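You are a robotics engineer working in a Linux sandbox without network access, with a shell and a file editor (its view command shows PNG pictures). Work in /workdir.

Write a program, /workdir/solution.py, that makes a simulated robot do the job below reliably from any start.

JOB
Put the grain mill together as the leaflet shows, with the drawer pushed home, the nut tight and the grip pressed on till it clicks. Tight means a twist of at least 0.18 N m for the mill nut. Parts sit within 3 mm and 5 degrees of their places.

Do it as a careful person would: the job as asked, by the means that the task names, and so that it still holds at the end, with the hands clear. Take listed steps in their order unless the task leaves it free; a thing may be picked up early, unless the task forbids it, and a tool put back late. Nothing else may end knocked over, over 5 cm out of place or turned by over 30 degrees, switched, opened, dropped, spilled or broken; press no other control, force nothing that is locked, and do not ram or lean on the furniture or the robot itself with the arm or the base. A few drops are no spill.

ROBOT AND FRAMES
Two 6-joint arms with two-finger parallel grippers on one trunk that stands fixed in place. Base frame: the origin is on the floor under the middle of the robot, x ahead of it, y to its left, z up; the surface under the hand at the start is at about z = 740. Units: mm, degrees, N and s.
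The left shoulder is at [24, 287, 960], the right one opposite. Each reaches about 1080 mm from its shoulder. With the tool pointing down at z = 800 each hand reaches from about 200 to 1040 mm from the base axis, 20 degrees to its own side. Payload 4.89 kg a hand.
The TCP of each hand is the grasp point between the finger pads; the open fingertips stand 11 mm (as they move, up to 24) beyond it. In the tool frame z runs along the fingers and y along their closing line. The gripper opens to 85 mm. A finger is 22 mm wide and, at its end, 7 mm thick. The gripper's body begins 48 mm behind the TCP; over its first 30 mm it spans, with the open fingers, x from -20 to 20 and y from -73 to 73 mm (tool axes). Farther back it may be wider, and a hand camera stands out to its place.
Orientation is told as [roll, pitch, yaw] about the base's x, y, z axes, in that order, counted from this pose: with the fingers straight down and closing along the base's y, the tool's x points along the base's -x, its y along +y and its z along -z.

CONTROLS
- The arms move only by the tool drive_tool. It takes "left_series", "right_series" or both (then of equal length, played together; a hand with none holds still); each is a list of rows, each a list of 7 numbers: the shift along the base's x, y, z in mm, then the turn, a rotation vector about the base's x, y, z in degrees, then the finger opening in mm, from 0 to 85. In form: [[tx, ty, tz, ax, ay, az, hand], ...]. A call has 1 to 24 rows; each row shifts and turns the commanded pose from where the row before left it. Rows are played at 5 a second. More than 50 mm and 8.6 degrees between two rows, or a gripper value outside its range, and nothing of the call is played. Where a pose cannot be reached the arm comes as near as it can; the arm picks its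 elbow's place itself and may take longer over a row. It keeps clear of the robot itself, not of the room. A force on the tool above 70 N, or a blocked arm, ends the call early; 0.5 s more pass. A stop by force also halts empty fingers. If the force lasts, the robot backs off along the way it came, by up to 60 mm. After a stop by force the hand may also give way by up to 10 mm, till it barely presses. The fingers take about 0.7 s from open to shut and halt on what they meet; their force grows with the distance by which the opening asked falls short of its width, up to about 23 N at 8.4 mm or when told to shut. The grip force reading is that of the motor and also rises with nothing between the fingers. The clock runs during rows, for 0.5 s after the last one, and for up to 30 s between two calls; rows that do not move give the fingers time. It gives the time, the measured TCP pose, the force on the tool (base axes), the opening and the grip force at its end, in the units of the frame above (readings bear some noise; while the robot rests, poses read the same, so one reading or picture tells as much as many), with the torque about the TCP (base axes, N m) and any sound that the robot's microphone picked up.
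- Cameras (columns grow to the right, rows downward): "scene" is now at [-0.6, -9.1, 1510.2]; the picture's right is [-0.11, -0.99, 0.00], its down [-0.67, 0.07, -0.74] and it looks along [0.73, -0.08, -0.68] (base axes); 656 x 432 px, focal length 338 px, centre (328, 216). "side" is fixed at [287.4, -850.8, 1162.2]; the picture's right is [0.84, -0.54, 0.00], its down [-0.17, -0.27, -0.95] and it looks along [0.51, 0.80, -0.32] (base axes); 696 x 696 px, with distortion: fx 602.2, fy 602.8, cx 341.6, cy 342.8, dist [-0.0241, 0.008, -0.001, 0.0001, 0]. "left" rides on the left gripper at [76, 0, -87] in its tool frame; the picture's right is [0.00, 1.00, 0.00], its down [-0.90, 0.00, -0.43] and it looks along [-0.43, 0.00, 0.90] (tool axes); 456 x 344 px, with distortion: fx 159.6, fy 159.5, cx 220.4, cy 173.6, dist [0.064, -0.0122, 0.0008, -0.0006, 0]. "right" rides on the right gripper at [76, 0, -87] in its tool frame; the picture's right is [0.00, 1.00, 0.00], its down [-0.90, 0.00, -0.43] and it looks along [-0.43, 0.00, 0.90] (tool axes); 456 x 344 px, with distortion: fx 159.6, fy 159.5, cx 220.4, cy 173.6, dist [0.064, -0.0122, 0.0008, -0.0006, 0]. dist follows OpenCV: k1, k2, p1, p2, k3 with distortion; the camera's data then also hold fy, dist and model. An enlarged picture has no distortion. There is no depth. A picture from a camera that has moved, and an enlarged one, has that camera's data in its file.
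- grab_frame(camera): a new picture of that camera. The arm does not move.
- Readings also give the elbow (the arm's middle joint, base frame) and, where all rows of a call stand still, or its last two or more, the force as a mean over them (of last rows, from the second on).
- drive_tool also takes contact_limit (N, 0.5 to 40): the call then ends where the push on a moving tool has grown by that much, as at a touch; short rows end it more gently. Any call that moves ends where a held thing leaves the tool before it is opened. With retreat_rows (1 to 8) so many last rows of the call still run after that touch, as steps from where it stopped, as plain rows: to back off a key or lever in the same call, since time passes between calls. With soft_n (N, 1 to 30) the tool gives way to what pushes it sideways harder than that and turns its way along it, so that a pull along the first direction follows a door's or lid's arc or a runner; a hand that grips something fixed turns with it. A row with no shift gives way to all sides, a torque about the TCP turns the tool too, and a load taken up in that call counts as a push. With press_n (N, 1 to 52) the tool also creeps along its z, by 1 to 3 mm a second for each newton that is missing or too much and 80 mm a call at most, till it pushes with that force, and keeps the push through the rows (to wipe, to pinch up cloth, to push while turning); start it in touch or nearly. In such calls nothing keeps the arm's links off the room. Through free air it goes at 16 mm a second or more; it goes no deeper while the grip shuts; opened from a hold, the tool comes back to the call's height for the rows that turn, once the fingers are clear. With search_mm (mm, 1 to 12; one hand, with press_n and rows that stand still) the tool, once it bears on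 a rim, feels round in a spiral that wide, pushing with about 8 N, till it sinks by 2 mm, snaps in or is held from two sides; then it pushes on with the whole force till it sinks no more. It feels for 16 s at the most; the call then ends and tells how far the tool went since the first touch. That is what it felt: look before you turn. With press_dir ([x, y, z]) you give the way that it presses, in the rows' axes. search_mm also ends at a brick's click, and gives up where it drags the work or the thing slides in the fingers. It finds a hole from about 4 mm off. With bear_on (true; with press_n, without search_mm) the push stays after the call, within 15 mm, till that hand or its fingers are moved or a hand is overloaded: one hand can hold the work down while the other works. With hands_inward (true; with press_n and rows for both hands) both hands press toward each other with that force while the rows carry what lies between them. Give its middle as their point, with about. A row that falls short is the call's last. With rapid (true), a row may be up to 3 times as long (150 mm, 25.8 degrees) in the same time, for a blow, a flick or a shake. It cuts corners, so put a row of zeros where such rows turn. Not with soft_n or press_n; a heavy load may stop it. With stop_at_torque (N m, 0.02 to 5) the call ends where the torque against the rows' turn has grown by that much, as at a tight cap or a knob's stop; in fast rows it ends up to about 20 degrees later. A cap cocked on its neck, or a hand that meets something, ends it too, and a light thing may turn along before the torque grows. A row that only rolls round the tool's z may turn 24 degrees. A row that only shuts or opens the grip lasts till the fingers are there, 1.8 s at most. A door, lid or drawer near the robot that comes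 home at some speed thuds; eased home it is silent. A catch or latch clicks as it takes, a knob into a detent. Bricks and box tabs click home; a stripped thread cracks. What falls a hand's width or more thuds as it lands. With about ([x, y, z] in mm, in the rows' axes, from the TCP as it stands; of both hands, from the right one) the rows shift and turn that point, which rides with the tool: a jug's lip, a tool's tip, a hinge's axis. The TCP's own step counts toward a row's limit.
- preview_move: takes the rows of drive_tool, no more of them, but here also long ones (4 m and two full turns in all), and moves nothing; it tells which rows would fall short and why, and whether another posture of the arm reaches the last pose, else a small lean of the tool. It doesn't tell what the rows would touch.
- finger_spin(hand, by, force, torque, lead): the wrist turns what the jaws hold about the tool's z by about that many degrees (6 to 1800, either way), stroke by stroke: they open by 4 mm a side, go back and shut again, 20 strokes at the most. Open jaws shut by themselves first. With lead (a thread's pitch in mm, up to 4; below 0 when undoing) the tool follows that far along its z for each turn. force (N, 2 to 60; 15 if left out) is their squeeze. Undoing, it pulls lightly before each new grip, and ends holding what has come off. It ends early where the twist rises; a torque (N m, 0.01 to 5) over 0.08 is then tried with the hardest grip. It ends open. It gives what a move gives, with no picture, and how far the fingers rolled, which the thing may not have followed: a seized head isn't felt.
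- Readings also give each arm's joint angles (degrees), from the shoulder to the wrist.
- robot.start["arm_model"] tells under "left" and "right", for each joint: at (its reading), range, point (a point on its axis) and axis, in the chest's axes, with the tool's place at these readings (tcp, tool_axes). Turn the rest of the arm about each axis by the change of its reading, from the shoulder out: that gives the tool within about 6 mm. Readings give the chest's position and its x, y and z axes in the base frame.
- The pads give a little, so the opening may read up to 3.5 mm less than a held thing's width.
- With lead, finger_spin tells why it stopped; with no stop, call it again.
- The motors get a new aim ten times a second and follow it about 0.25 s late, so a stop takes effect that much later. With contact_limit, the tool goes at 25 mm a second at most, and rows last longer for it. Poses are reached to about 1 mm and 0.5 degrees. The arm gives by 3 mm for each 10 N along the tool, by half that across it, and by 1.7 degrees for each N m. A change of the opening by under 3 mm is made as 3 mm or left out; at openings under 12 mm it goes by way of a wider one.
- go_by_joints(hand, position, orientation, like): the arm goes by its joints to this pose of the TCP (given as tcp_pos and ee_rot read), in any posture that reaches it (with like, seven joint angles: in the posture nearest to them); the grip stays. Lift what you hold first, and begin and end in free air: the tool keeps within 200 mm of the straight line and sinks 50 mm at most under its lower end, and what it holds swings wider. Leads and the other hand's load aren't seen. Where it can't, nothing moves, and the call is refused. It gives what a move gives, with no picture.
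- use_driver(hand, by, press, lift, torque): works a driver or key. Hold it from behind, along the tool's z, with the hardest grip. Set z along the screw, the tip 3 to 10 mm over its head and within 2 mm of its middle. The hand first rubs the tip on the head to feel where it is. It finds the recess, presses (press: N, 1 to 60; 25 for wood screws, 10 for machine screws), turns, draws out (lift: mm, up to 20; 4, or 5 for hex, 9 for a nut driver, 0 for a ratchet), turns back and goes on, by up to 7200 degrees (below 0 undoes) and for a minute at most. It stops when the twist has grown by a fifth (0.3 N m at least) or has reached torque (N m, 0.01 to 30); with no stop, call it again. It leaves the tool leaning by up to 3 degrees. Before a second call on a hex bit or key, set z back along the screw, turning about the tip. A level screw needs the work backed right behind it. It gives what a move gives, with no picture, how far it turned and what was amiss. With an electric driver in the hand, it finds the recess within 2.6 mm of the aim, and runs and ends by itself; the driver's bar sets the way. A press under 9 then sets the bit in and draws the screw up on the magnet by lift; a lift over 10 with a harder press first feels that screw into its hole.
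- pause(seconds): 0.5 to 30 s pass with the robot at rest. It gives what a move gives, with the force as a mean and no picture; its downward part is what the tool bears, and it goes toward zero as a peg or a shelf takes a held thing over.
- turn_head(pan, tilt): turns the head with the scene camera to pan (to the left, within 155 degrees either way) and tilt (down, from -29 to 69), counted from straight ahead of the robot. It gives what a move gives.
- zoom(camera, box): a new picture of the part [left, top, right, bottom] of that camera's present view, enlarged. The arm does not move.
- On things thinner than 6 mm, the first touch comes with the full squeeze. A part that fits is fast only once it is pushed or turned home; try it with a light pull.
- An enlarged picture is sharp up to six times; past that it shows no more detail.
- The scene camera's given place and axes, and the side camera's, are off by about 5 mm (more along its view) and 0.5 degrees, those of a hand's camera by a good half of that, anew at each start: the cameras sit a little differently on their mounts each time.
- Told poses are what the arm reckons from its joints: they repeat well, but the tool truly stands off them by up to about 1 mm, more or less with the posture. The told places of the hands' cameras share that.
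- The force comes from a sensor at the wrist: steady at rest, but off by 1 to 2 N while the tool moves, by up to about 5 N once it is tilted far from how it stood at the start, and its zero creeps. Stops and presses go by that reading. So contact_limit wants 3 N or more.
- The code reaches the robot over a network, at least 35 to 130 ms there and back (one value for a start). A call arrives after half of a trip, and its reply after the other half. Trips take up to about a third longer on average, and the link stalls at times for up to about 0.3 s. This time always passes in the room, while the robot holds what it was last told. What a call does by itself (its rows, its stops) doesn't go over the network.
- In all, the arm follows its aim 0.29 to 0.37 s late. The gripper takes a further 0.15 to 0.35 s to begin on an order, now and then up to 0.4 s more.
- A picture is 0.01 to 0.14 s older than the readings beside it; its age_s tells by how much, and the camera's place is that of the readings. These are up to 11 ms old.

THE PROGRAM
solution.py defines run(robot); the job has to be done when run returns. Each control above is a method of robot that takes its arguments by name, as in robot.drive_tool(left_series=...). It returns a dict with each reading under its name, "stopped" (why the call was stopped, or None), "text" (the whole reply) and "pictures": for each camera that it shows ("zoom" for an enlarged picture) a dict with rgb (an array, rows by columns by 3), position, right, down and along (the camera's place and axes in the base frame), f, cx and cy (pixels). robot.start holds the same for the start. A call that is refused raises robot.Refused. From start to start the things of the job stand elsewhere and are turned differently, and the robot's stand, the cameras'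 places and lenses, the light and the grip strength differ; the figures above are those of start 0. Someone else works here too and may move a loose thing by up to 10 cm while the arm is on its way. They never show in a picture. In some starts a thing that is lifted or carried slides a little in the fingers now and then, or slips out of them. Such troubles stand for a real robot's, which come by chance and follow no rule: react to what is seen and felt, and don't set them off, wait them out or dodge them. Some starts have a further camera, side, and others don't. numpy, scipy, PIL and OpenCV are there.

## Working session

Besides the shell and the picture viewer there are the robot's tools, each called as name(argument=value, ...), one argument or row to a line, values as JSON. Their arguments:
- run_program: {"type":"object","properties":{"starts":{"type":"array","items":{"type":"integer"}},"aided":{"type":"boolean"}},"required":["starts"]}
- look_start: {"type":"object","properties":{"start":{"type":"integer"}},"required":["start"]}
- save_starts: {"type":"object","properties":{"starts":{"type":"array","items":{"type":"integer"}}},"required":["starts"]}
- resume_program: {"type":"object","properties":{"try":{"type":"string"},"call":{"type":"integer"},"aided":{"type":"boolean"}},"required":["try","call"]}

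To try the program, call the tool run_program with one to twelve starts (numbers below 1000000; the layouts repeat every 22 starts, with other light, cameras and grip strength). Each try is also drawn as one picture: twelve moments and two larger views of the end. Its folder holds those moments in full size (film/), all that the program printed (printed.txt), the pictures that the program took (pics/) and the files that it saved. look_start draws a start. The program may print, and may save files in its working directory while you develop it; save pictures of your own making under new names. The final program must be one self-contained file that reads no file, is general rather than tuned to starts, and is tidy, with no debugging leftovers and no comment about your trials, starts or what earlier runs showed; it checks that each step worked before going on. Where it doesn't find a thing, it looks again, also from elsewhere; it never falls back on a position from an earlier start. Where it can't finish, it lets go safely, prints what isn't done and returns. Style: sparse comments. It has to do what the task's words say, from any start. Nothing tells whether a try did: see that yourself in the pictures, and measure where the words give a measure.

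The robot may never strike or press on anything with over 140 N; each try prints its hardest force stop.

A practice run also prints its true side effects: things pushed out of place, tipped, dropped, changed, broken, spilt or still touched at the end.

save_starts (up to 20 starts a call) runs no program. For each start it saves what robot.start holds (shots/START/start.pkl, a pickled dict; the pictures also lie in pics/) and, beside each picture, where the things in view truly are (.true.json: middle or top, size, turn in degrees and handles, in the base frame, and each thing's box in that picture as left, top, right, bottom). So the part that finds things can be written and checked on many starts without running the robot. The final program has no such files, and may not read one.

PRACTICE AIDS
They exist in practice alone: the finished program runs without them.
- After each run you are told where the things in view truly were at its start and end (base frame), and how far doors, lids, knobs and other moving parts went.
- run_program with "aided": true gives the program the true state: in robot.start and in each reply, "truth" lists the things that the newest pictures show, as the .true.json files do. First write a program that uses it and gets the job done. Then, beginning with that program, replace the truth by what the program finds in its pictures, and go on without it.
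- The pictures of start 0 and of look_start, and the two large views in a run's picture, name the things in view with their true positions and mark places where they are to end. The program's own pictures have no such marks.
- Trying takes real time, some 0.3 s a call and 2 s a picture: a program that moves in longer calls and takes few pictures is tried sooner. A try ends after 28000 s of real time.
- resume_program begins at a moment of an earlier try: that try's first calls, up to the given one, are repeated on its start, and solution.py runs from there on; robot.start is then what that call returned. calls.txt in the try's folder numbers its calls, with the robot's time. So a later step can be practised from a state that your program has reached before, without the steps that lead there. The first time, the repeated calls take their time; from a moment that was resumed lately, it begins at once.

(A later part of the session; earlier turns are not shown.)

run_program(
  starts=[11,12,13,14,15,16],
)

```text
start 11: the program ran to its end; ended at 890 s after 429 calls; force stops 0; side effects: none; picture: runs/036_start11/film.png
truly, at the start (base frame, mm): mill housing middle [760.0, -27.0, 841.0], turned -90.0 degrees; bed stone middle [642.0, 131.0, 758.0], turned 48.0 degrees; runner stone middle [658.0, 287.0, 790.0], turned -97.0 degrees; hopper middle [801.0, 154.0, 795.0], turned 96.0 degrees; crank middle [843.0, -247.0, 771.0], turned -94.0 degrees; thrust washer middle [751.0, -337.0, 758.0], turned -94.0 degrees; flour drawer middle [717.0, -218.0, 774.0], turned 179.0 degrees; crank grip middle [869.0, -375.0, 761.0], turned 73.0 degrees; mill nut middle [652.0, -321.0, 756.0], turned -35.0 degrees; stone board middle [724.0, 218.0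, 744.0], turned -97.0 degrees; crank board middle [756.0, -267.0, 748.0], turned -94.0 degrees
truly, at the end (base frame, mm): mill housing middle [626.0, -23.0, 841.0], turned -88.0 degrees; bed stone middle [627.0, -23.0, 834.0], turned 91.0 degrees; runner stone middle [626.0, -23.0, 886.0], turned -147.0 degrees; hopper middle [626.0, -23.0, 868.0], turned 71.0 degrees; crank middle [626.0, -37.0, 935.0], turned -88.0 degrees; thrust washer middle [626.0, -23.0, 929.0], turned -69.0 degrees; flour drawer middle [609.0, -24.0, 780.0], turned -88.0 degrees; crank grip middle [629.0, -108.0, 949.0], turned 117.0 degrees; mill nut middle [626.0, -23.0, 939.0], turned -79.0 degrees
truly, parts that move: light switch rocker turns from -7 (shut) to 7 (open) degrees: -7 at the start, -7 to -7 on the way, -7 at the end

start 12: the program ran to its end; ended at 1165 s after 607 calls; force stops 0; side effects: none; picture: runs/036_start12/film.png
truly, at the start (base frame, mm): mill housing middle [652.0, -6.0, 841.0], turned -92.0 degrees; bed stone middle [616.0, 135.0, 758.0], turned 6.0 degrees; runner stone middle [580.0, 280.0, 790.0], turned -90.0 degrees; hopper middle [739.0, 176.0, 795.0], turned 141.0 degrees; crank middle [740.0, -233.0, 771.0], turned -90.0 degrees; thrust washer middle [655.0, -330.0, 758.0], turned -90.0 degrees; flour drawer middle [603.0, -215.0, 774.0], turned -90.0 degrees; crank grip middle [816.0, -176.0, 753.0], turned 5.0 degrees; mill nut middle [530.0, -332.0, 756.0], turned -1.0 degrees; crank board middle [655.0, -260.0, 748.0], turned -90.0 degrees; stone board middle [655.0, 220.0, 744.0], turned -90.0 degrees
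truly, at the end (base frame, mm): mill housing middle [652.0, -6.0, 841.0], turned -92.0 degrees; bed stone middle [653.0, -6.0, 834.0], turned 87.0 degrees; runner stone middle [652.0, -6.0, 886.0], turned -92.0 degrees; hopper middle [653.0, -6.0, 868.0], turned 128.0 degrees; crank middle [644.0, -132.0, 767.0], turned -129.0 degrees; thrust washer middle [655.0, -330.0, 758.0], turned -90.0 degrees; flour drawer middle [635.0, -6.0, 780.0], turned -92.0 degrees; crank grip middle [816.0, -176.0, 753.0], turned 5.0 degrees; mill nut middle [530.0, -332.0, 756.0], turned -1.0 degrees
truly, parts that move: light switch rocker turns from -7 (shut) to 7 (open) degrees: -7 at the start, -7 to -7 on the way, -7 at the end
Setback: the drawer slipped out of the fingers.
Setback: the crank slipped out of the fingers.
Setback: the crank cannot be reached.
Setback: the crank is not to be seen.
Setback: the crank is not to be seen.
Setback: the crank is not to be seen.
Setback: the crank is not to be seen.
Setback: the crank is not to be seen.
Setback: the crank is not to be seen.
Not done: crank, washer, nut, grip

start 13: the program ran to its end; ended at 1156 s after 562 calls; force stops 0; side effects: none; picture: runs/036_start13/film.png
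truly, at the start (base frame, mm): mill housing middle [611.0, -68.0, 841.0], turned -95.0 degrees; bed stone middle [501.0, 86.0, 758.0], turned -55.0 degrees; runner stone middle [510.0, 233.0, 790.0], turned -93.0 degrees; hopper middle [655.0, 138.0, 795.0], turned 25.0 degrees; crank middle [742.0, -282.0, 762.0], turned -95.0 degrees; thrust washer middle [605.0, -380.0, 758.0], turned -90.0 degrees; flour drawer middle [513.0, -260.0, 774.0], turned -177.0 degrees; crank grip middle [651.0, -244.0, 761.0], turned -164.0 degrees; mill nut middle [410.0, -304.0, 748.0], turned 71.0 degrees; stone board middle [581.0, 169.0, 744.0], turned -93.0 degrees; crank board middle [605.0, -310.0, 748.0], turned -90.0 degrees; mill leaflet middle [880.0, -70.0, 873.0], turned -90.0 degrees
truly, at the end (base frame, mm): mill housing middle [611.0, -68.0, 841.0], turned -95.0 degrees; bed stone middle [612.0, -68.0, 834.0], turned -96.0 degrees; runner stone middle [611.0, -68.0, 886.0], turned -156.0 degrees; hopper middle [611.0, -68.0, 868.0], turned 11.0 degrees; crank middle [609.0, -81.0, 935.0], turned -96.0 degrees; thrust washer middle [611.0, -68.0, 929.0], turned -66.0 degrees; flour drawer middle [594.0, -66.0, 780.0], turned -95.0 degrees; crank grip middle [602.0, -152.0, 948.0], turned 46.0 degrees; mill nut middle [611.0, -68.0, 939.0], turned 21.0 degrees
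truly, parts that move: light switch rocker turns from -7 (shut) to 7 (open) degrees: -7 at the start, -7 to -7 on the way, -7 at the end
Setback: the bed stone is not where it was.
Setback: the grip slipped out of the fingers.
Setback: the grip cannot be placed from this grasp.

start 14: the program ran to its end; ended at 882 s after 411 calls; force stops 0; side effects: none; picture: runs/036_start14/film.png
truly, at the start (base frame, mm): mill housing middle [768.0, -33.0, 841.0], turned -87.0 degrees; bed stone middle [618.0, 181.0, 758.0], turned 10.0 degrees; runner stone middle [651.0, 265.0, 790.0], turned -85.0 degrees; hopper middle [782.0, 258.0, 795.0], turned 132.0 degrees; crank middle [840.0, -233.0, 771.0], turned -90.0 degrees; thrust washer middle [755.0, -330.0, 758.0], turned -90.0 degrees; flour drawer middle [703.0, -215.0, 774.0], turned -90.0 degrees; crank grip middle [935.0, -353.0, 753.0], turned -180.0 degrees; mill nut middle [686.0, -298.0, 756.0], turned 8.0 degrees; stone board middle [731.0, 212.0, 744.0], turned -85.0 degrees; crank board middle [755.0, -260.0, 748.0], turned -90.0 degrees
truly, at the end (base frame, mm): mill housing middle [627.0, -30.0, 841.0], turned -77.0 degrees; bed stone middle [627.0, -30.0, 834.0], turned -78.0 degrees; runner stone middle [627.0, -30.0, 886.0], turned -139.0 degrees; hopper middle [626.0, -30.0, 868.0], turned 118.0 degrees; crank middle [630.0, -43.0, 935.0], turned -79.0 degrees; thrust washer middle [627.0, -31.0, 929.0], turned -72.0 degrees; flour drawer middle [610.0, -34.0, 780.0], turned -77.0 degrees; crank grip middle [643.0, -113.0, 948.0], turned 153.0 degrees; mill nut middle [627.0, -30.0, 939.0], turned -171.0 degrees
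truly, parts that move: light switch rocker turns from -7 (shut) to 7 (open) degrees: -7 at the start, -7 to -7 on the way, -7 at the end

start 15: the program ran to its end; ended at 880 s after 431 calls; force stops 0; side effects: none; picture: runs/036_start15/film.png
truly, at the start (base frame, mm): mill housing middle [840.0, -34.0, 841.0], turned 2.0 degrees; bed stone middle [716.0, 170.0, 757.0], turned -149.0 degrees; runner stone middle [774.0, 310.0, 790.0], turned -90.0 degrees; hopper middle [891.0, 268.0, 795.0], turned -113.0 degrees; crank middle [940.0, -233.0, 771.0], turned -90.0 degrees; thrust washer middle [855.0, -330.0, 758.0], turned -90.0 degrees; flour drawer middle [833.0, -229.0, 774.0], turned -173.0 degrees; crank grip middle [954.0, -422.0, 753.0], turned -176.0 degrees; mill nut middle [700.0, -319.0, 748.0], turned -150.0 degrees
truly, at the end (base frame, mm): mill housing middle [654.0, -23.0, 841.0], turned -14.0 degrees; bed stone middle [655.0, -23.0, 834.0], turned 166.0 degrees; runner stone middle [654.0, -23.0, 886.0], turned -133.0 degrees; hopper middle [654.0, -23.0, 868.0], turned -125.0 degrees; crank middle [667.0, -26.0, 935.0], turned -15.0 degrees; thrust washer middle [654.0, -23.0, 929.0], turned -68.0 degrees; flour drawer middle [650.0, -40.0, 780.0], turned -14.0 degrees; crank grip middle [736.0, -45.0, 948.0], turned -89.0 degrees; mill nut middle [654.0, -23.0, 939.0], turned 160.0 degrees

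start 16: the program ran to its end; ended at 1133 s after 536 calls; force stops 0; side effects: none; picture: runs/036_start16/film.png
truly, at the start (base frame, mm): mill housing middle [875.0, 130.0, 841.0], turned -90.0 degrees; bed stone middle [716.0, 321.0, 758.0], turned -161.0 degrees; runner stone middle [757.0, 449.0, 790.0], turned -86.0 degrees; hopper middle [896.0, 341.0, 795.0], turned -28.0 degrees; crank middle [981.0, -183.0, 763.0], turned -168.0 degrees; thrust washer middle [873.0, -195.0, 758.0], turned -89.0 degrees; flour drawer middle [761.0, -75.0, 774.0], turned -117.0 degrees; crank grip middle [845.0, -251.0, 759.0], turned -61.0 degrees; mill nut middle [700.0, -177.0, 748.0], turned 51.0 degrees; stone board middle [837.0, 394.0, 744.0], turned -86.0 degrees; crank board middle [872.0, -125.0, 748.0], turned -89.0 degrees
truly, at the end (base frame, mm): mill housing middle [640.0, 130.0, 841.0], turned -99.0 degrees; bed stone middle [640.0, 130.0, 834.0], turned -99.0 degrees; runner stone middle [640.0, 130.0, 886.0], turned -98.0 degrees; hopper middle [640.0, 130.0, 868.0], turned -44.0 degrees; crank middle [639.0, 117.0, 935.0], turned -99.0 degrees; thrust washer middle [640.0, 130.0, 929.0], turned -76.0 degrees; flour drawer middle [623.0, 133.0, 780.0], turned -99.0 degrees; crank grip middle [628.0, 47.0, 948.0], turned -72.0 degrees; mill nut middle [640.0, 130.0, 939.0], turned -62.0 degrees
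Setback: the bed stone slipped out of the fingers.
Setback: the crank slipped out of the fingers.
Setback: the crank is not to be seen.
```

View /workdir/runs/036_start12/film.png

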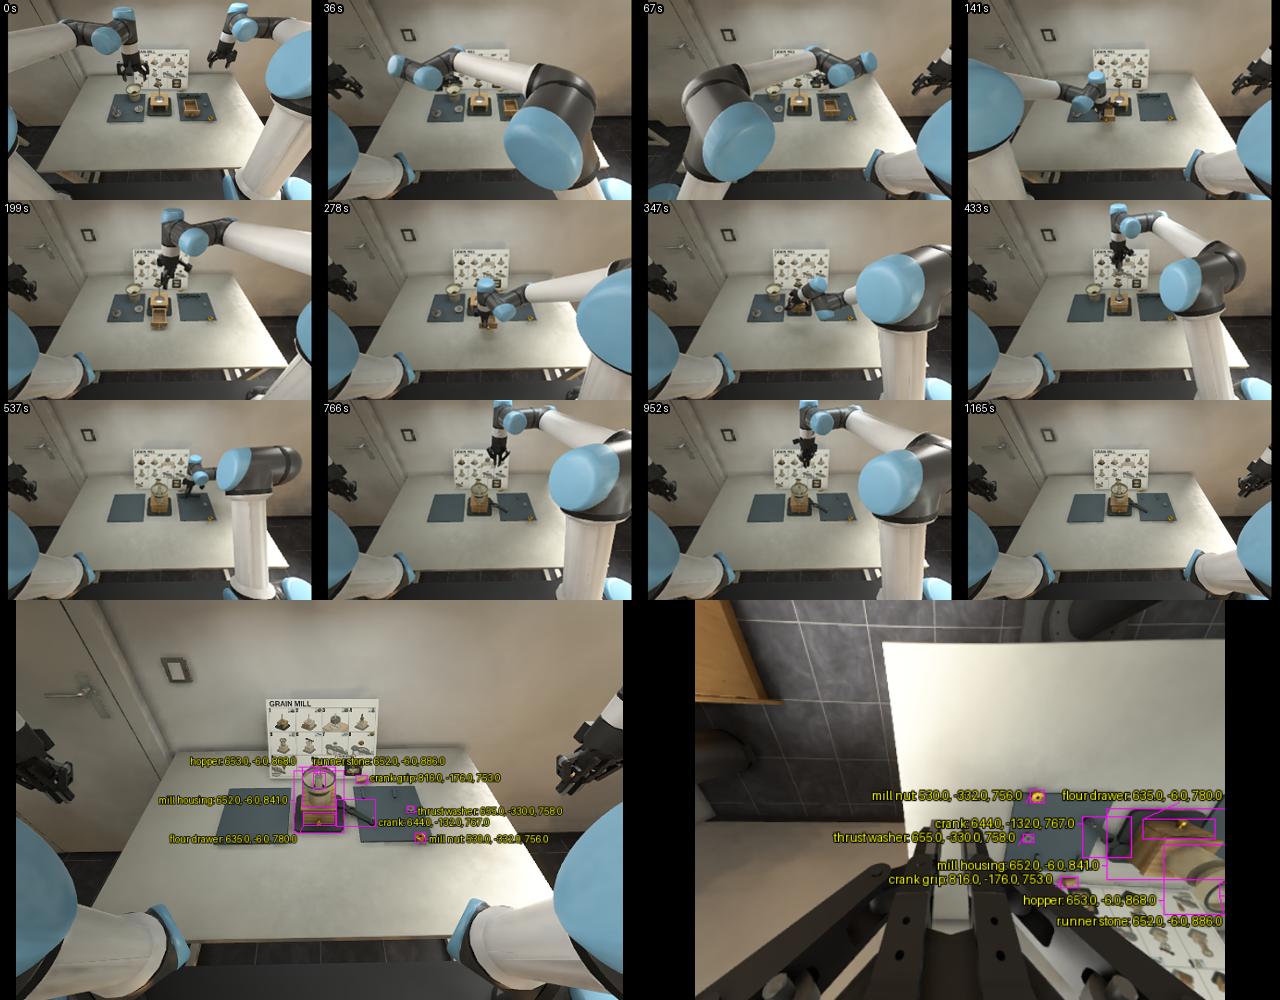

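```bash
cd /workdir && ls runs/036_start12 runs/036_start12/film && ls runs/036_start12/pics | wc -l && sed -n '200,420p' runs/036_start12/calls.txt | cut -c1-150 | head -5; wc -l src/*.py
```

```text
runs/036_start12:
calls.txt
film
film.png
pics
printed.txt
solution.py

runs/036_start12/film:
00_0s.png
01_36s.png
02_67s.png
03_141s.png
04_199s.png
05_278s.png
06_347s.png
07_433s.png
08_537s.png
09_766s.png
10_952s.png
11_1165s.png
698
200 399.8 s drive_tool
201 402.0 s drive_tool
202 402.1 s zoom
203 402.2 s zoom
204 404.5 s drive_tool
   206 src/a_geo.py
   112 src/b_parts.py
   145 src/c_see.py
   307 src/cc_find.py
   181 src/d_arm.py
   237 src/e_hand.py
    71 src/ee_grasp.py
   217 src/f_cell.py
   350 src/g_work.py
   436 src/h_job.py
     7 src/i_run.py
  2269 total
```

```bash
cd /workdir && cat src/f_cell.py src/g_work.py
```

```text
# ---------------------------------------------------------------- what stands where

PARTS = ('drawer', 'bed stone', 'runner', 'hopper', 'crank', 'washer', 'nut', 'grip')
SOUGHT = ('board:1', 'board:2', 'leaflet', 'hopper', 'drawer', 'runner', 'bed stone', 'rests', 'crank', 'nut', 'grip',
          'washer')
SEATS = {'drawer': shift(0, -49.3, 13.5), 'bed stone': shift(z=84), 'runner': shift(z=104.5), 'hopper': shift(z=81),
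         'crank': shift(z=180.2), 'washer': shift(z=188.2), 'nut': shift(z=192), 'grip': shift(CRANK_THROW, 0, 188.2)}
UNKNOWN = Shape().box(0, 900, -800, 800, 0, SHAFT_TOP + 5, 'dark').box(180, 900, -800, 800, 0, 270, 'dark').done(200)
SURE = 0.3
MOUNT_SPREAD = (3, 3, 4, 0.3, 0.3, 0.3)


def shape_of(name):
    return SHAPES[name.split(':')[0]]


class Cell:
    """The robot, and where each thing is believed to be."""

    def __init__(self, robot):
        self.robot, self.reading = robot, robot.start
        self.mounts = {'left': np.eye(4), 'right': np.eye(4)}
        self.hands = [Hand(self, side) for side in self.mounts]
        self.poses, self.fitted, self.unexplored, self.sounds = {}, [], shift(500, 0, TABLE), ''
        self.unsure, self.lost = set(), {}
        # A choice among no candidates or a pose out of reach ends in a ValueError or LookupError.
        self.troubles = Setback, robot.Refused, ValueError, LookupError
        self.rounds = itertools.cycle([(0, 250, 0), (50, 120, -20), (-60, 400, 20)])

    def call(self, name, **arguments):
        self.reading = getattr(self.robot, name)(**arguments)
        self.sounds += str(self.reading.get('heard', ''))
        if self.reading.get('heard'): log('HEARD', self.reading['heard'])  # DEV
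        return self.reading

    def note(self, name, pose):
        """Notes a thing's new pose; the housing takes the fitted parts along."""
        for part in self.fitted * (name == 'housing'):
            self.poses[part] = pose @ inverse(self.poses[name]) @ self.poses[part]
        self.poses[name] = pose

    def lose(self, name, how, seen_last):
        """Forgets a part's pose. `lost` lists where it went missing, and then where it seemed to be but was not."""
        self.poses.pop(name, None)
        self.lost.setdefault(name, []).append(apply(seen_last, LOOKS[name].anchor))
        self.unsure.add(name)
        raise Setback(f'the {name} {how}')

    def require(self, name):
        if name not in self.poses:
            raise Setback(f'the {name} is not to be seen')

    @property
    def front(self):
        """Where the table's near edge is at the most, judging by the boards on it."""
        return max([T[0, 3] - 420 for name, T in self.poses.items() if name.startswith('board')], default=430)

    def on_mill(self, name):
        return name in self.poses and self.poses[name][2, 3] > TABLE + 60

    def things(self, *but):
        return [(shape_of(name), T) for name, T in self.poses.items() if name not in but]

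    def relief(self, *but):
        return Relief(self.things(*but) + ([] if self.unexplored is None else [(UNKNOWN, self.unexplored)]))

    def supported(self, name, pose, sight=-UP):
        """A part's pose, moved along a line of sight until the part just rests on what is under it."""
        points, relief = apply(pose, SHAPES[name].cloud), Relief(self.things(name))
        floors = np.array([relief.under(points + offset) for offset in ring(3, 6)])
        floors[floors > points[:, 2].min() + 12] = TABLE
        rise = np.clip(0, (floors.min(0) - points[:, 2]).max(), (floors.max(0) - points[:, 2]).max())
        return shift(*sight * rise / sight[2]) @ pose if abs(rise) < 10 else pose

    def scan(self):
        """Pictures of the table from two places for each hand; each scan has other places."""
        x, y, spin = next(self.rounds)
        shots = []
        for hand in self.hands:
            for ahead, lean in ((590 + x, 0), (830 + min(x, 0), -12)):
                attitude = turn('z', spin * hand.outward) @ turn('y', lean) @ DOWN
                hand.travel(shift(ahead, y * hand.outward, 1075) @ attitude)
                shots.append(hand.tiles())
        return shots

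    def circle(self, point):
        """Overviews of a place from four sides."""
        overviews, relief = [], self.relief()
        for spin in next(self.rounds)[2] + np.array([45, 135, -135, -45]):
            T = shift(*point[:2], 1075) @ turn('z', spin) @ shift(-54) @ DOWN
            costs = [hand.strain(T[None], relief, [85])[0] + hand.parked for hand in self.hands]
            if np.isfinite(min(costs)):
                hand = self.hands[np.argmin(costs)]
                hand.travel(T)
                views = hand.tiles()
                self.devviews += views  # DEV
                overviews.append(Overview(views))
        return overviews

    def calibrate(self, hand):
        """Corrects the hand camera's mount from looks at the housing with the wrist turned many ways."""
        shape, relief = SHAPES['housing'], self.relief()
        target, sight = apply(self.poses['housing'], (0, 0, 70)), turn('y', -18)[:3, 2]
        stances = []
        for spin, lean, side in itertools.product(range(0, 360, 20), range(-40, 41, 20), (-25, 0, 25)):
            T = turn('z', spin) @ turn('x', side) @ turn('y', lean) @ DOWN
            ray, eye = T[:3, :3] @ sight, apply(T, CAMERA[:3, 3])
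            if ray[2] < -0.68:
                stances.append(shift(*target + ray * (1015 + eye[2] - target[2]) / ray[2] - eye) @ T)
        stances = np.array(stances)
        roomy = relief.room(placed(stances, Gripper.at(85).points)) >= 20
        stances = stances[hand.reaches(stances, relief, 8) & roomy]
        turns = np.einsum('aij,bij->ab', stances[:, :3, :3], stances[:, :3, :3])
        chosen = [int(turns.sum(1).argmin())]
        while len(chosen) < 5:
            chosen.append(int(turns[:, chosen].max(1).argmin()))
        views = []
        for T in sorted(stances[chosen], key=lambda T: hand.arm.joints(T)[5]):
            hand.travel(T)
            views += hand.view_of(apply(self.poses['housing'], shape.cloud))
        results = []
        for half_turn in (0, 180):
            self.mounts[hand.side] = np.eye(4)
            pose, share = fit(shape, self.poses['housing'] @ turn('z', half_turn), views, (5, 5, 0.1, 0.02, 0.02, 2),
                              (5, 4, 3, 2, 1.2, 0.8, 0.5, 0.5), mount_spread=MOUNT_SPREAD)
            results.append((share, pose, self.mounts[hand.side]))
        share, self.poses['housing'], self.mounts[hand.side] = best_of(results)
        snap('calibrate', views, [(shape, self.poses['housing'])])  # DEV
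        log('calibrate', hand.side, round(share, 2), self.mounts[hand.side][:3, 3].round(1), err('housing', self.poses['housing']))  # DEV
        if share < 0.6:
            self.mounts[hand.side] = np.eye(4)
            raise Setback('the housing is not where it was')

    def allowed(self, name, places):
        """Which of the places a thing could be at."""
        x, y, z = places.T
        if name.startswith('board'):
            boards = [T[:3, 3] for key, T in self.poses.items() if key.startswith('board') and key != name]
            return np.all([np.linalg.norm(places - board, axis=1) > 200 for board in boards] + [z < TABLE + 1], 0)
        if name == 'leaflet':
            return (z < TABLE + 1) & (x > self.poses['housing'][0, 3])
        untried = [np.hypot(x - p[0], y - p[1]) > 20 for p in self.lost.get(name, [])[1:][-4:]]
        return np.all(untried + [np.abs(y) < 640, x < self.front + 790], 0)

    def seek(self, name, overviews):
        """The pose of a thing that agrees best with the overviews, and how well."""
        if name == 'rests':
            boards = [T for key, T in self.poses.items() if key.startswith('board')]
            fits = [fit(SHAPES[name], T @ turn('z', a), overviews, [0.01] * 6, (1.5,), self.things(name))
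                    for T in boards for a in (0, 180)]
            return best_of([(0.0, None)] + [(share, pose) for pose, share in fits])
        carried = self.fitted * (name == 'housing')
        arguments = name.split(':')[0], overviews, self.things(name, *carried), partial(self.allowed, name)
        score, pose = search(*arguments)
        if name in self.unsure or (name in PARTS and score < SURE):
            self.unsure.add(name)
            for lie in range(1, len(ATTITUDES[name])):
                agreed, other = search(*arguments, lie)
                # A washer on its rim is unlikely, and any straight edge resembles one.
                score, pose = best_of([(score, pose), (agreed * (0.7 if name == 'washer' else 1), other)])
        if carried and score:
            # Under its parts the housing looks alike from all four sides.
            pose = pose @ turn('z', 90 * round(twist_between(pose, self.poses[name])[2] / 90))
        return score, pose

    def hunt(self, name, overviews):
        """Like `seek`, with more looks at where a part went missing; it may lie any way up, or on its seat."""
        near, others = self.lost[name][0], self.things(name)
        overviews = overviews + self.circle(near)
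        snap('circle_' + name, self.devviews, []); pickle.dump((name, self.lost[name], dict(self.poses)), open(f"rummage_{STATE['n']:03d}.pkl", 'wb'))  # DEV
        results = [self.seek(name, overviews), rummage(name, overviews, others, partial(self.allowed, name), near)]
        if PARTS.index(name) == len(self.fitted):
            seats = [shift(z=z) @ self.poses['housing'] @ SEATS[name] for z in (0, 5, 10)]
            seated = [judge(SHAPES[name], T, overviews, others, (1.5, 1.5, 2, 2, 2, 4)) for T in seats]
            results += [(score, pose) for score, pose in seated if score > 1.4 * SURE]
        for s_, p_ in results: log('rummage', name, round(s_, 2), err(name, p_), p_ is not None and round(angle_between(p_[:3, 2], UP)))  # DEV
        return best_of(results)

    def find(self, name, overviews):
        """Notes where a thing shows in the overviews: where it was, or else wherever it agrees best."""
        score, pose = 0.0, None
        if name in self.poses:
            score, pose = judge(shape_of(name), self.poses[name], overviews, self.things(name), ON_FLOOR)
            log('still', name, round(score, 2), err(name, pose))  # DEV
        if score < 1.4 * SURE or name in self.unsure:
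            score, pose = best_of([(score, pose), self.seek(name, overviews)])
            log('find', name, round(score, 2), err(name, pose))  # DEV
        if score < 1.8 * SURE and name in self.lost:
            score, pose = self.hunt(name, overviews)
        if score > SURE:
            self.note(name, self.supported(name, pose) if name in PARTS else pose)

    def take_stock(self, shots, names):
        overviews = [Overview(views) for views in shots]
        self.devviews = [view for views in shots for view in views]; snap('scan', self.devviews, [])  # DEV
        for name in sorted(names, key=lambda name: name in self.lost):
            self.find(name, overviews)
        self.require('housing')

    def explore(self):
        """The first look over the table; until it is done, the arms keep above whatever may stand there."""
        shots = self.scan()
        self.take_stock(shots, ['housing'])
        self.unexplored = shift(self.poses['housing'][0, 3] - 120, 0, TABLE)
        for hand in self.hands[::-1]:
            self.calibrate(hand)
        self.take_stock(shots, SOUGHT)
        for _ in range(2):
            missing = [name for name in SOUGHT if name not in self.poses]
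            if set(missing) - {'rests'}:
                self.take_stock(self.scan(), missing)
        self.unexplored = None

    def survey(self):
        """Looks over the table again for everything that is not yet part of the mill."""
        loose = [name for name in SOUGHT if name not in self.fitted and not self.on_mill(name)]
        self.take_stock(self.scan(), ['housing'] + loose)
# ---------------------------------------------------------------- taking and placing

SEEN = 0.45
FURROWS_SHOW = 0.09


class Way:
    """Where a part is to go: the grasps that may be used, the poses in which it may end, the offset from which it
    comes in, and how far above the end the fingers may stop."""

    def __init__(self, grasps, ends, back, short=0.0):
        self.grasps, self.ends, self.back, self.short = grasps, ends, back, short

    def choices(self, hold, width):
        return self.ends, np.zeros(len(self.ends))


class WayAside(Way):
    """To one of some open spots, as near the right way up as the grasp allows; the part topples the rest."""

    def __init__(self, name, spots):
        super().__init__(all_grasps(name), None, UP * 40)
        self.name = name
        self.spots = np.array([shift(*spot) @ turn('z', a) for spot in spots for a in range(0, 360, 20)])

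    def choices(self, hold, width):
        shape, usual, ends, costs = SHAPES[self.name], ATTITUDES[self.name][0], [], []
        for T in [usual] + [turn('y', lean) @ DOWN @ hold for lean in range(-90, 91, 10)]:
            T = resting(shape, shift(*-apply(T, shape.middle)) @ T)
            drop = max(3 - apply(T @ inverse(hold), Gripper.at(width).points)[:, 2].min(), 0)
            if drop < 25:
                ends += list(self.spots @ shift(z=drop) @ T)
                costs += [askew(self.name, T) / 8 + drop / 4] * len(self.spots)
        return np.array(ends), np.array(costs)


def askew(name, pose):
    """By how many degrees a part is off its usual tilt."""
    off = abs(angle_between(pose[:3, 2], UP) - angle_between(ATTITUDES[name][0][:3, 2], UP))
    return min(off, 180 - off) if name == 'washer' else off


def best_fit(shape, starts, *arguments):
    return max((fit(shape, T, *arguments) for T in starts), key=lambda result: result[1])


def squared(name, pose):
    """A lying round part's pose, turned about its axis so that its y is level."""
    lying = name in (*ROUND, 'runner') and abs(pose[2, 2]) < 0.9
    return pose @ turn('z', heading(-pose[2, :3])) if lying else pose


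def calmed(name, pose):
    """The nearest pose in which the part could rest on a level floor."""
    up = max((pose[:3, :3] @ attitude[2, :3] for attitude in ATTITUDES[name]), key=lambda v: v[2])
    righting = unit(np.cross(up, UP)) * angle_between(up, UP)
    return nudged(pose, np.r_[0, 0, 0, righting], apply(pose, SHAPES[name].middle))


class Worker(Cell):
    """Plans, takes and carries."""

    def place_costs(self, hand, hold, width, way, relief, leeway=0.0):
        ends, cost = way.choices(hold, width)
        tools = shift(*leeway * unit(way.back)) @ ends @ inverse(hold)
        cost[~hand.reaches(tools @ shift(z=-45), relief)] = np.inf
        for offset, openings in ((UP * way.short, [width, width + 8]), (way.back, [width])):
            able = np.isfinite(cost)
            cost[able] += hand.strain(shift(*offset) @ tools[able], relief, openings)
        return cost

    def pick_costs(self, hand, grasps, pose, relief):
        at = pose @ np.array([g.frame for g in grasps])
< truncated lines 291-316 >
...frame)[:3, 2].round(2), inverse(best[1].frame)[:3, 3].round(0), round(best[1].cost, 1)))  # DEV
        return best

    def stances(self, hand, poses, points, things):
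        """Those of the poses that are clear, with how well each shows the points."""
        relief, poses, points = self.relief(), np.array(poses), points[::max(1, len(points) // 40)]
        clear = hand.reaches(poses, relief, 1) & (relief.room(placed(poses, hand.body())) >= 10)
        return [(hand.sees(T, points, things).mean(), T) for T in poses[clear]]

    def upper_half(self, name):
        points = apply(self.poses[name], SHAPES[name].cloud)
        return points[np.argsort(-points[:, 2])[:len(points) // 2]]

    def aside(self, hand, name, near):
        """A list with the place beside and above `near` that shows a part best; empty if none is clear."""
        offsets = [offset + UP * rise for offset in ring(75, 8) for rise in (25, 70)] + [-near[:3, 2] * 60]
        poses = [shift(*offset) @ near for offset in offsets]
        stances = self.stances(hand, poses, self.upper_half(name), self.things(name))
        return [T for _, T in sorted(stances, key=lambda r: distance(r[1], hand.pose) / 2000 - r[0])[:1]]

    def inspect(self, name):
        """Looks at a part from above, from two sides, to learn how it lies."""
        points = self.upper_half(name)
        top = np.r_[points[:, :2].mean(0), points[:, 2].max()]
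        poses = [shift(*top + UP * rise) @ turn('z', a) @ DOWN @ shift(10)
                 for a in range(0, 360, 30) for rise in (55, 110, 170)]
        for hand in sorted(self.hands, key=lambda hand: distance(hand.perch, self.poses[name])):
            stances = [(sight - T[2, 3] / 400, T) for sight, T in self.stances(hand, poses, points, self.things(name))]
            pairs = [(a + b, A, B) for (a, A), (b, B) in itertools.combinations(stances, 2)
                     if 80 < np.linalg.norm(twist_between(A, B)) < 130]
            if pairs:
                hand.set_fingers(85)
                self.study(hand, name, best_of(pairs)[1:])
                break
        self.unsure.discard(name)

    def refit(self, name, views):
        """Fits a loose part to close views, from more starts if one does not settle it."""
        shape, pose, others = SHAPES[name], self.poses[name], self.things(name)
        middle = apply(pose, shape.middle)
        sight = unit(sum(unit(middle - view.pose[:3, 3]) for view in views))

        def best(starts, tilt):
            fits = [fit(shape, T, views, (4, 4, 3, tilt, tilt, 5 if len(turns_for(name, T, 180)) > 1 else 0.01),
                        (3, 2, 1.2, 0.7, 0.5), others) for T in starts]
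            found, share = max(fits, key=lambda result: result[1])
            return squared(name, found), share

        starts = [pose @ turn('z', a) for a in ((0, 20, 40) if name == 'runner' else (0,))]
        if name == 'nut' or (name in self.unsure and name in ROUND):
            lies = [turn('z', a) @ T @ shift(*-shape.middle) for T in ATTITUDES[name] for a in turns_for(name, T, 30)]
            floor = apply(pose, shape.cloud)[:, 2].min()
            starts += [shift(*middle[:2], floor) @ resting(shape, T) for T in lies]
        found, share = best(starts, 4)
        if share < 0.65:
            found, share = best([found] + [shift(*d) @ pose for d in (-9 * sight, 9 * sight, *ring(5, 4))], 4)
        calm, calm_share = best([calmed(name, found)], 0.01)
        log('refit', name, round(share, 2), round(calm_share, 2), round(angle_between(found[:3, 2], UP), 1))  # DEV
        if calm_share > share - 0.05:
            found, share = calm, calm_share
        if name == 'bed stone':
            found = self.furrowed(found, views)
        return self.supported(name, found, sight), share

    @staticmethod
    def furrowed(pose, views):
        """Of the bed stone's pose and its flipped twin, the one that has the furrows where they show."""
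        twins = [pose, pose @ shift(z=20) @ turn('x', 180)]
        _, k, view = best_of((unit(view.pose[:3, 3] - pose[:3, 3]) @ T[:3, 2], k, view)
                             for k, T in enumerate(twins) for view in views)
        log('furrows', k, round(furrows_aligned(twins[k], [view])[1], 3))  # DEV
        return squared('bed stone', twins[k if furrows_aligned(twins[k], [view])[1] > FURROWS_SHOW else 1 - k])

    def study(self, hand, name, stances, views=()):
        """Looks at a loose part from each stance and corrects its pose; returns all the views."""
        shape, views, found = SHAPES[name], list(views), self.poses[name]
        for T in stances:
            hand.travel(T)
            latest = hand.view_of(apply(self.poses[name], shape.cloud), 25 if name in self.unsure else 12)
            views += latest
            found, share = self.refit(name, views) if latest else (found, 0.0)
            still = fit(shape, found, latest, (1, 1, 1, 0.01, 0.01, 0.01), (1.5, 0.8), self.things(name))[1]
            log('study', name, round(share, 2), round(still, 2), 'moved', (apply(found, shape.middle) - apply(self.poses[name], shape.middle)).round(1), 'tilt', round(angle_between(found[:3, 2], UP), 1), err(name, found))  # DEV
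            snap('study_' + name, views, [(shape, found)])  # DEV
            if min(share, still) < SEEN:
                self.lose(name, 'is not where it was', self.poses[name])
        self.poses[name] = found
        return views

    def find_slot(self, hand, views):
        """Turns the bed stone's pose so that its x runs along the slot; returns whether a mouth of it showed."""
        name = 'bed stone'
        pose, others, relief = furrows_aligned(self.poses[name], views)[0], self.things(name), self.relief()
        mouths = np.array([pose @ turn('z', a) @ shift(29.1, 0, 3) for a in range(0, 360, 30)])
        places = ((-38, 0, 0, 75), (-25, 20, 0, 75), (-25, 0, 70, 75), (-25, 0, -70, 75), (0, -30, 120, 70),
                  (0, -30, -120, 70), (-38, 0, 0, 150), (-20, 0, 110, 130), (-20, 0, -110, 130))
        stances = np.array([shift(*pose[:3, 3]) @ turn('z', a) @ turn('y', lean) @ DOWN @ shift(x, y, -back)
                            for a in range(0, 360, 20) for lean, x, y, back in places])
        stances = stances[hand.reaches(stances, relief, 3) & (relief.room(placed(stances, hand.body())) >= 10)]
        shows = np.zeros((len(stances), 6))
        for k, T in enumerate(stances):
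            facing = np.einsum('ij,ij->i', unit(apply(T, CAMERA[:3, 3]) - mouths[:, :3, 3]), mouths[:, :3, 0])
            shows[k] = (facing * hand.sees(T, mouths[:, :3, 3], others, 1)).reshape(2, 6).max(0)
        dark, shown = np.zeros(6), np.zeros(6)
        for _ in range(4):
            gain = np.maximum(np.minimum(shows, 0.6) - shown, 0).sum(1)
            if gain.max(initial=0) < 0.1:
                break
            k = np.argmax(gain - np.array([np.linalg.norm(twist_between(T, hand.pose)) for T in stances]) / 400)
            hand.travel(stances[k])
            for view in hand.view_of(apply(pose, SHAPES[name].cloud), 4):
                near = fit(SHAPES[name], pose, [view], (1, 1, 1, 0.01, 0.01, 0.01), (1.2, 0.7, 0.4), others)[0]
                seen, facing = notch_evidence(near, view, others)
                dark = np.where(facing > shown, seen, dark)
                log('notch', seen, facing, shows[k])  # DEV
                snap('notch', [view], [(SHAPES[name], near)])  # DEV
            shown = np.maximum(shown, shows[k])
            if dark.max() > 0.28:
                break
        self.poses[name] = pose @ turn('z', 30 * np.argmax(dark))
        log('slot', dark, err(name, self.poses[name]))  # DEV
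        return np.diff(np.sort(dark))[-1] > (0.15 if shown.min() < 0.4 else 0.06)

    def close_on(self, hand, name, grasp):
        """Moves in and shuts the fingers; returns where the intended grasp lies in the tool's frame."""
        at, gripper = self.poses[name] @ grasp.frame, Gripper.at(grasp.width)
        tips = apply(at, gripper.points[gripper.is_finger])
        # A grasp close to the floor takes its height from a touch.
        deeper = UP * (-5 if (tips[:, 2] - self.relief(name).under(tips)).min() < 2.5 else 0)
        hand.settle(at @ shift(z=-32))
        if hand.feel(at[:3, 2] * 26, 5, 4) or hand.feel(at[:3, 3] + deeper - hand.pose[:3, 3], 4, 1.2):
            if (inverse(at) @ hand.pose)[2, 3] < -3:
                hand.slide(at[:3, 2] * -45)
                raise Setback(f'the fingers met something on the way to the {name}')
            hand.slide(UP * 1.2)
        hand.set_fingers(0)
        log('closed', name, hand.width, hand.read('grip_force'), hand.read('force'), (hand.pose[:3, 3] - at[:3, 3]).round(1))  # DEV
        if not -4.5 < hand.width - grasp.width < 3:
            hand.withdraw(grasp.opening)
            raise Setback(f'the fingers did not close on the {name}')
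        return inverse(hand.pose) @ at

    def take(self, name, way, slot=False):
        """Takes a part up in a grasp that suits the way; returns the hand, or None if there is no such grasp."""
        if name in self.unsure:
            self.inspect(name)
        hand, grasp = self.plan(name, way)
        if hand is None or (slot and askew(name, self.poses[name]) > 20):
            return None
        hand.set_fingers(grasp.opening)
        before = self.poses[name] @ grasp.frame @ shift(z=-45)
        views = self.study(hand, name, [*self.aside(hand, name, before), before])
        if slot and not self.find_slot(hand, views):
            return None
        grasp = self.plan(name, way, [hand])[1]
        if grasp is None:
            return None
        before = self.poses[name] @ grasp.frame @ shift(z=-45)
        if abs(hand.opening - grasp.opening) > 1:
            hand.set_fingers(grasp.opening)
        if distance(before, hand.pose) > 12 or np.linalg.norm(twist_between(before, hand.pose)) > 25:
            self.study(hand, name, [before], views)
        try:
            miss = self.close_on(hand, name, grasp)
        except Setback:
            self.unsure.add(name)
            if self.on_mill(name):
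                self.lose(name, 'was not between the fingers', self.poses[name])
            raise
        hand.holds, hand.held_width = name, hand.width
        hand.hold = shift(miss[0, 3], 0, miss[2, 3]) @ inverse(grasp.settled)
        self.lost.pop(name, None)
        pose, mill = self.poses.pop(name), self.poses['housing']
        threaded = np.hypot(*(pose - mill)[:2, 3]) < 6
        hand.slide(UP * (mill[2, 3] + SHAFT_TOP + 15 - pose[2, 3] if threaded else 25), 5)
        log('lifted', hand.width, hand.read('force'), hand.read('moment'))  # DEV
        self.check_load(hand)
        return hand

    def check_load(self, hand):
        """Measures how the part sits in the fingers."""
        shape, tool = SHAPES[hand.holds], hand.pose
        expected = tool @ hand.hold
        views = hand.view_of(apply(expected, shape.cloud), 12)
        arguments = views, (1.5, 0.7, 1.5, 2, 4, 2), (2, 1.2, 0.7, 0.4), self.things(), tool[:3, :3]
        pose, share = fit(shape, expected, *arguments)
        for spins in ((0,), (-26, -13, 13, 26) * (hand.holds == 'crank')):
            if share < 0.7:
                slides = itertools.product((-5, 0, 5), (-4, 0, 4, 9), (-10, 0, 10), spins)
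                starts = [tool @ shift(x, 0, z) @ turn('y', a) @ hand.hold @ turn('z', b) for x, z, a, b in slides]
                pose, share = best_fit(shape, [pose] + starts, *arguments)
        if hand.holds in ROUND:
            pose = pose @ turn('z', -twist_between(np.eye(4), inverse(expected) @ pose)[2])
        if hand.holds == 'bed stone':
            aligned, contrast = furrows_aligned(pose, views)
            pose = aligned if contrast > FURROWS_SHOW else pose
        log('load', hand.holds, round(share, 2), (apply(inverse(tool) @ pose, shape.middle) - apply(hand.hold, shape.middle)).round(2), twist_between(hand.hold, inverse(tool) @ pose).round(1), err(hand.holds, pose))  # DEV
        snap('load_' + hand.holds, views, [(shape, pose)])  # DEV
        if share < SEEN:
            raise Setback(f'the {hand.holds} has shifted in the fingers')
        hand.hold = inverse(tool) @ pose

    def best_end(self, hand, way):
        """The index of the way's end that suits the held part best."""
        cost = self.place_costs(hand, hand.hold, hand.held_width, way, self.relief(), 3.0)
        ends = way.choices(hand.hold, hand.held_width)[0]
        roll = hand.arm.joints(ends @ inverse(hand.hold))[:, 5] - hand.arm.joints(hand.pose)[5]
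        cost += np.nan_to_num(np.abs(roll)) / 200
        if np.isinf(cost.min()):
            raise Setback(f'the {hand.holds} cannot be placed from this grasp')
        return np.argmin(cost)

    def let_go(self, hand, gap=14):
        name, hand.holds = hand.holds, None
        self.poses[name] = hand.pose @ hand.hold
        hand.withdraw(hand.held_width + gap)

    def way_aside(self, name):
        """To the roomiest spot on each side of the table's near part."""
        taken = cKDTree(np.argwhere(self.relief(name).height[::4, ::4] > TABLE + 1) * 4 * Relief.CELL + Relief.ORIGIN)
        best = []
        for hand in self.hands:
            spots = np.array([(max(self.front + 170, 480) + x, y * hand.outward)
                              for x in range(0, 200, 20) for y in range(40, 460, 20)])
            room = np.minimum(taken.query(spots)[0] - SHAPES[name].radius, 90)
            remote = np.linalg.norm(spots - (600, 260 * hand.outward), axis=1)
            best.append((*spots[np.argmax(room - remote / 10)], TABLE))
        return WayAside(name, best)

    def put_down(self, hand):
        """Lowers the held part onto an open spot by touch."""
        name, way = hand.holds, self.way_aside(hand.holds)
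        end = way.choices(hand.hold, hand.held_width)[0][self.best_end(hand, way)]
        goal = end @ inverse(hand.hold)
        hand.travel(shift(*way.back) @ goal)
        hand.sink(goal[2, 3] - 15)
        self.let_go(hand)
        log('put down', name, self.poses[name][:3, 3], 'askew', round(askew(name, end)), 'tool', goal[:3, 2], (hand.pose @ shift(z=45) - goal)[:3, 3].round(1))  # DEV
        if askew(name, end) > 8:
            self.unsure.add(name)

    def set_aside(self, name):
        """Moves a part to an open spot and rights it, or else moves a loose part that hems it in."""
        self.require(name)
        loose = [other for other in PARTS if other in self.poses and other not in self.fitted]
        for other in sorted(loose, key=lambda other: distance(self.poses[other], self.poses[name]))[:4]:
            if other == name or self.plan(name, self.way_aside(name), without=other)[0]:
                hand = self.take(other, self.way_aside(other))
                if hand:
                    self.put_down(hand)
                    return self.survey() if other in self.unsure else None
        self.lose(name, 'cannot be reached', self.poses[name])
```

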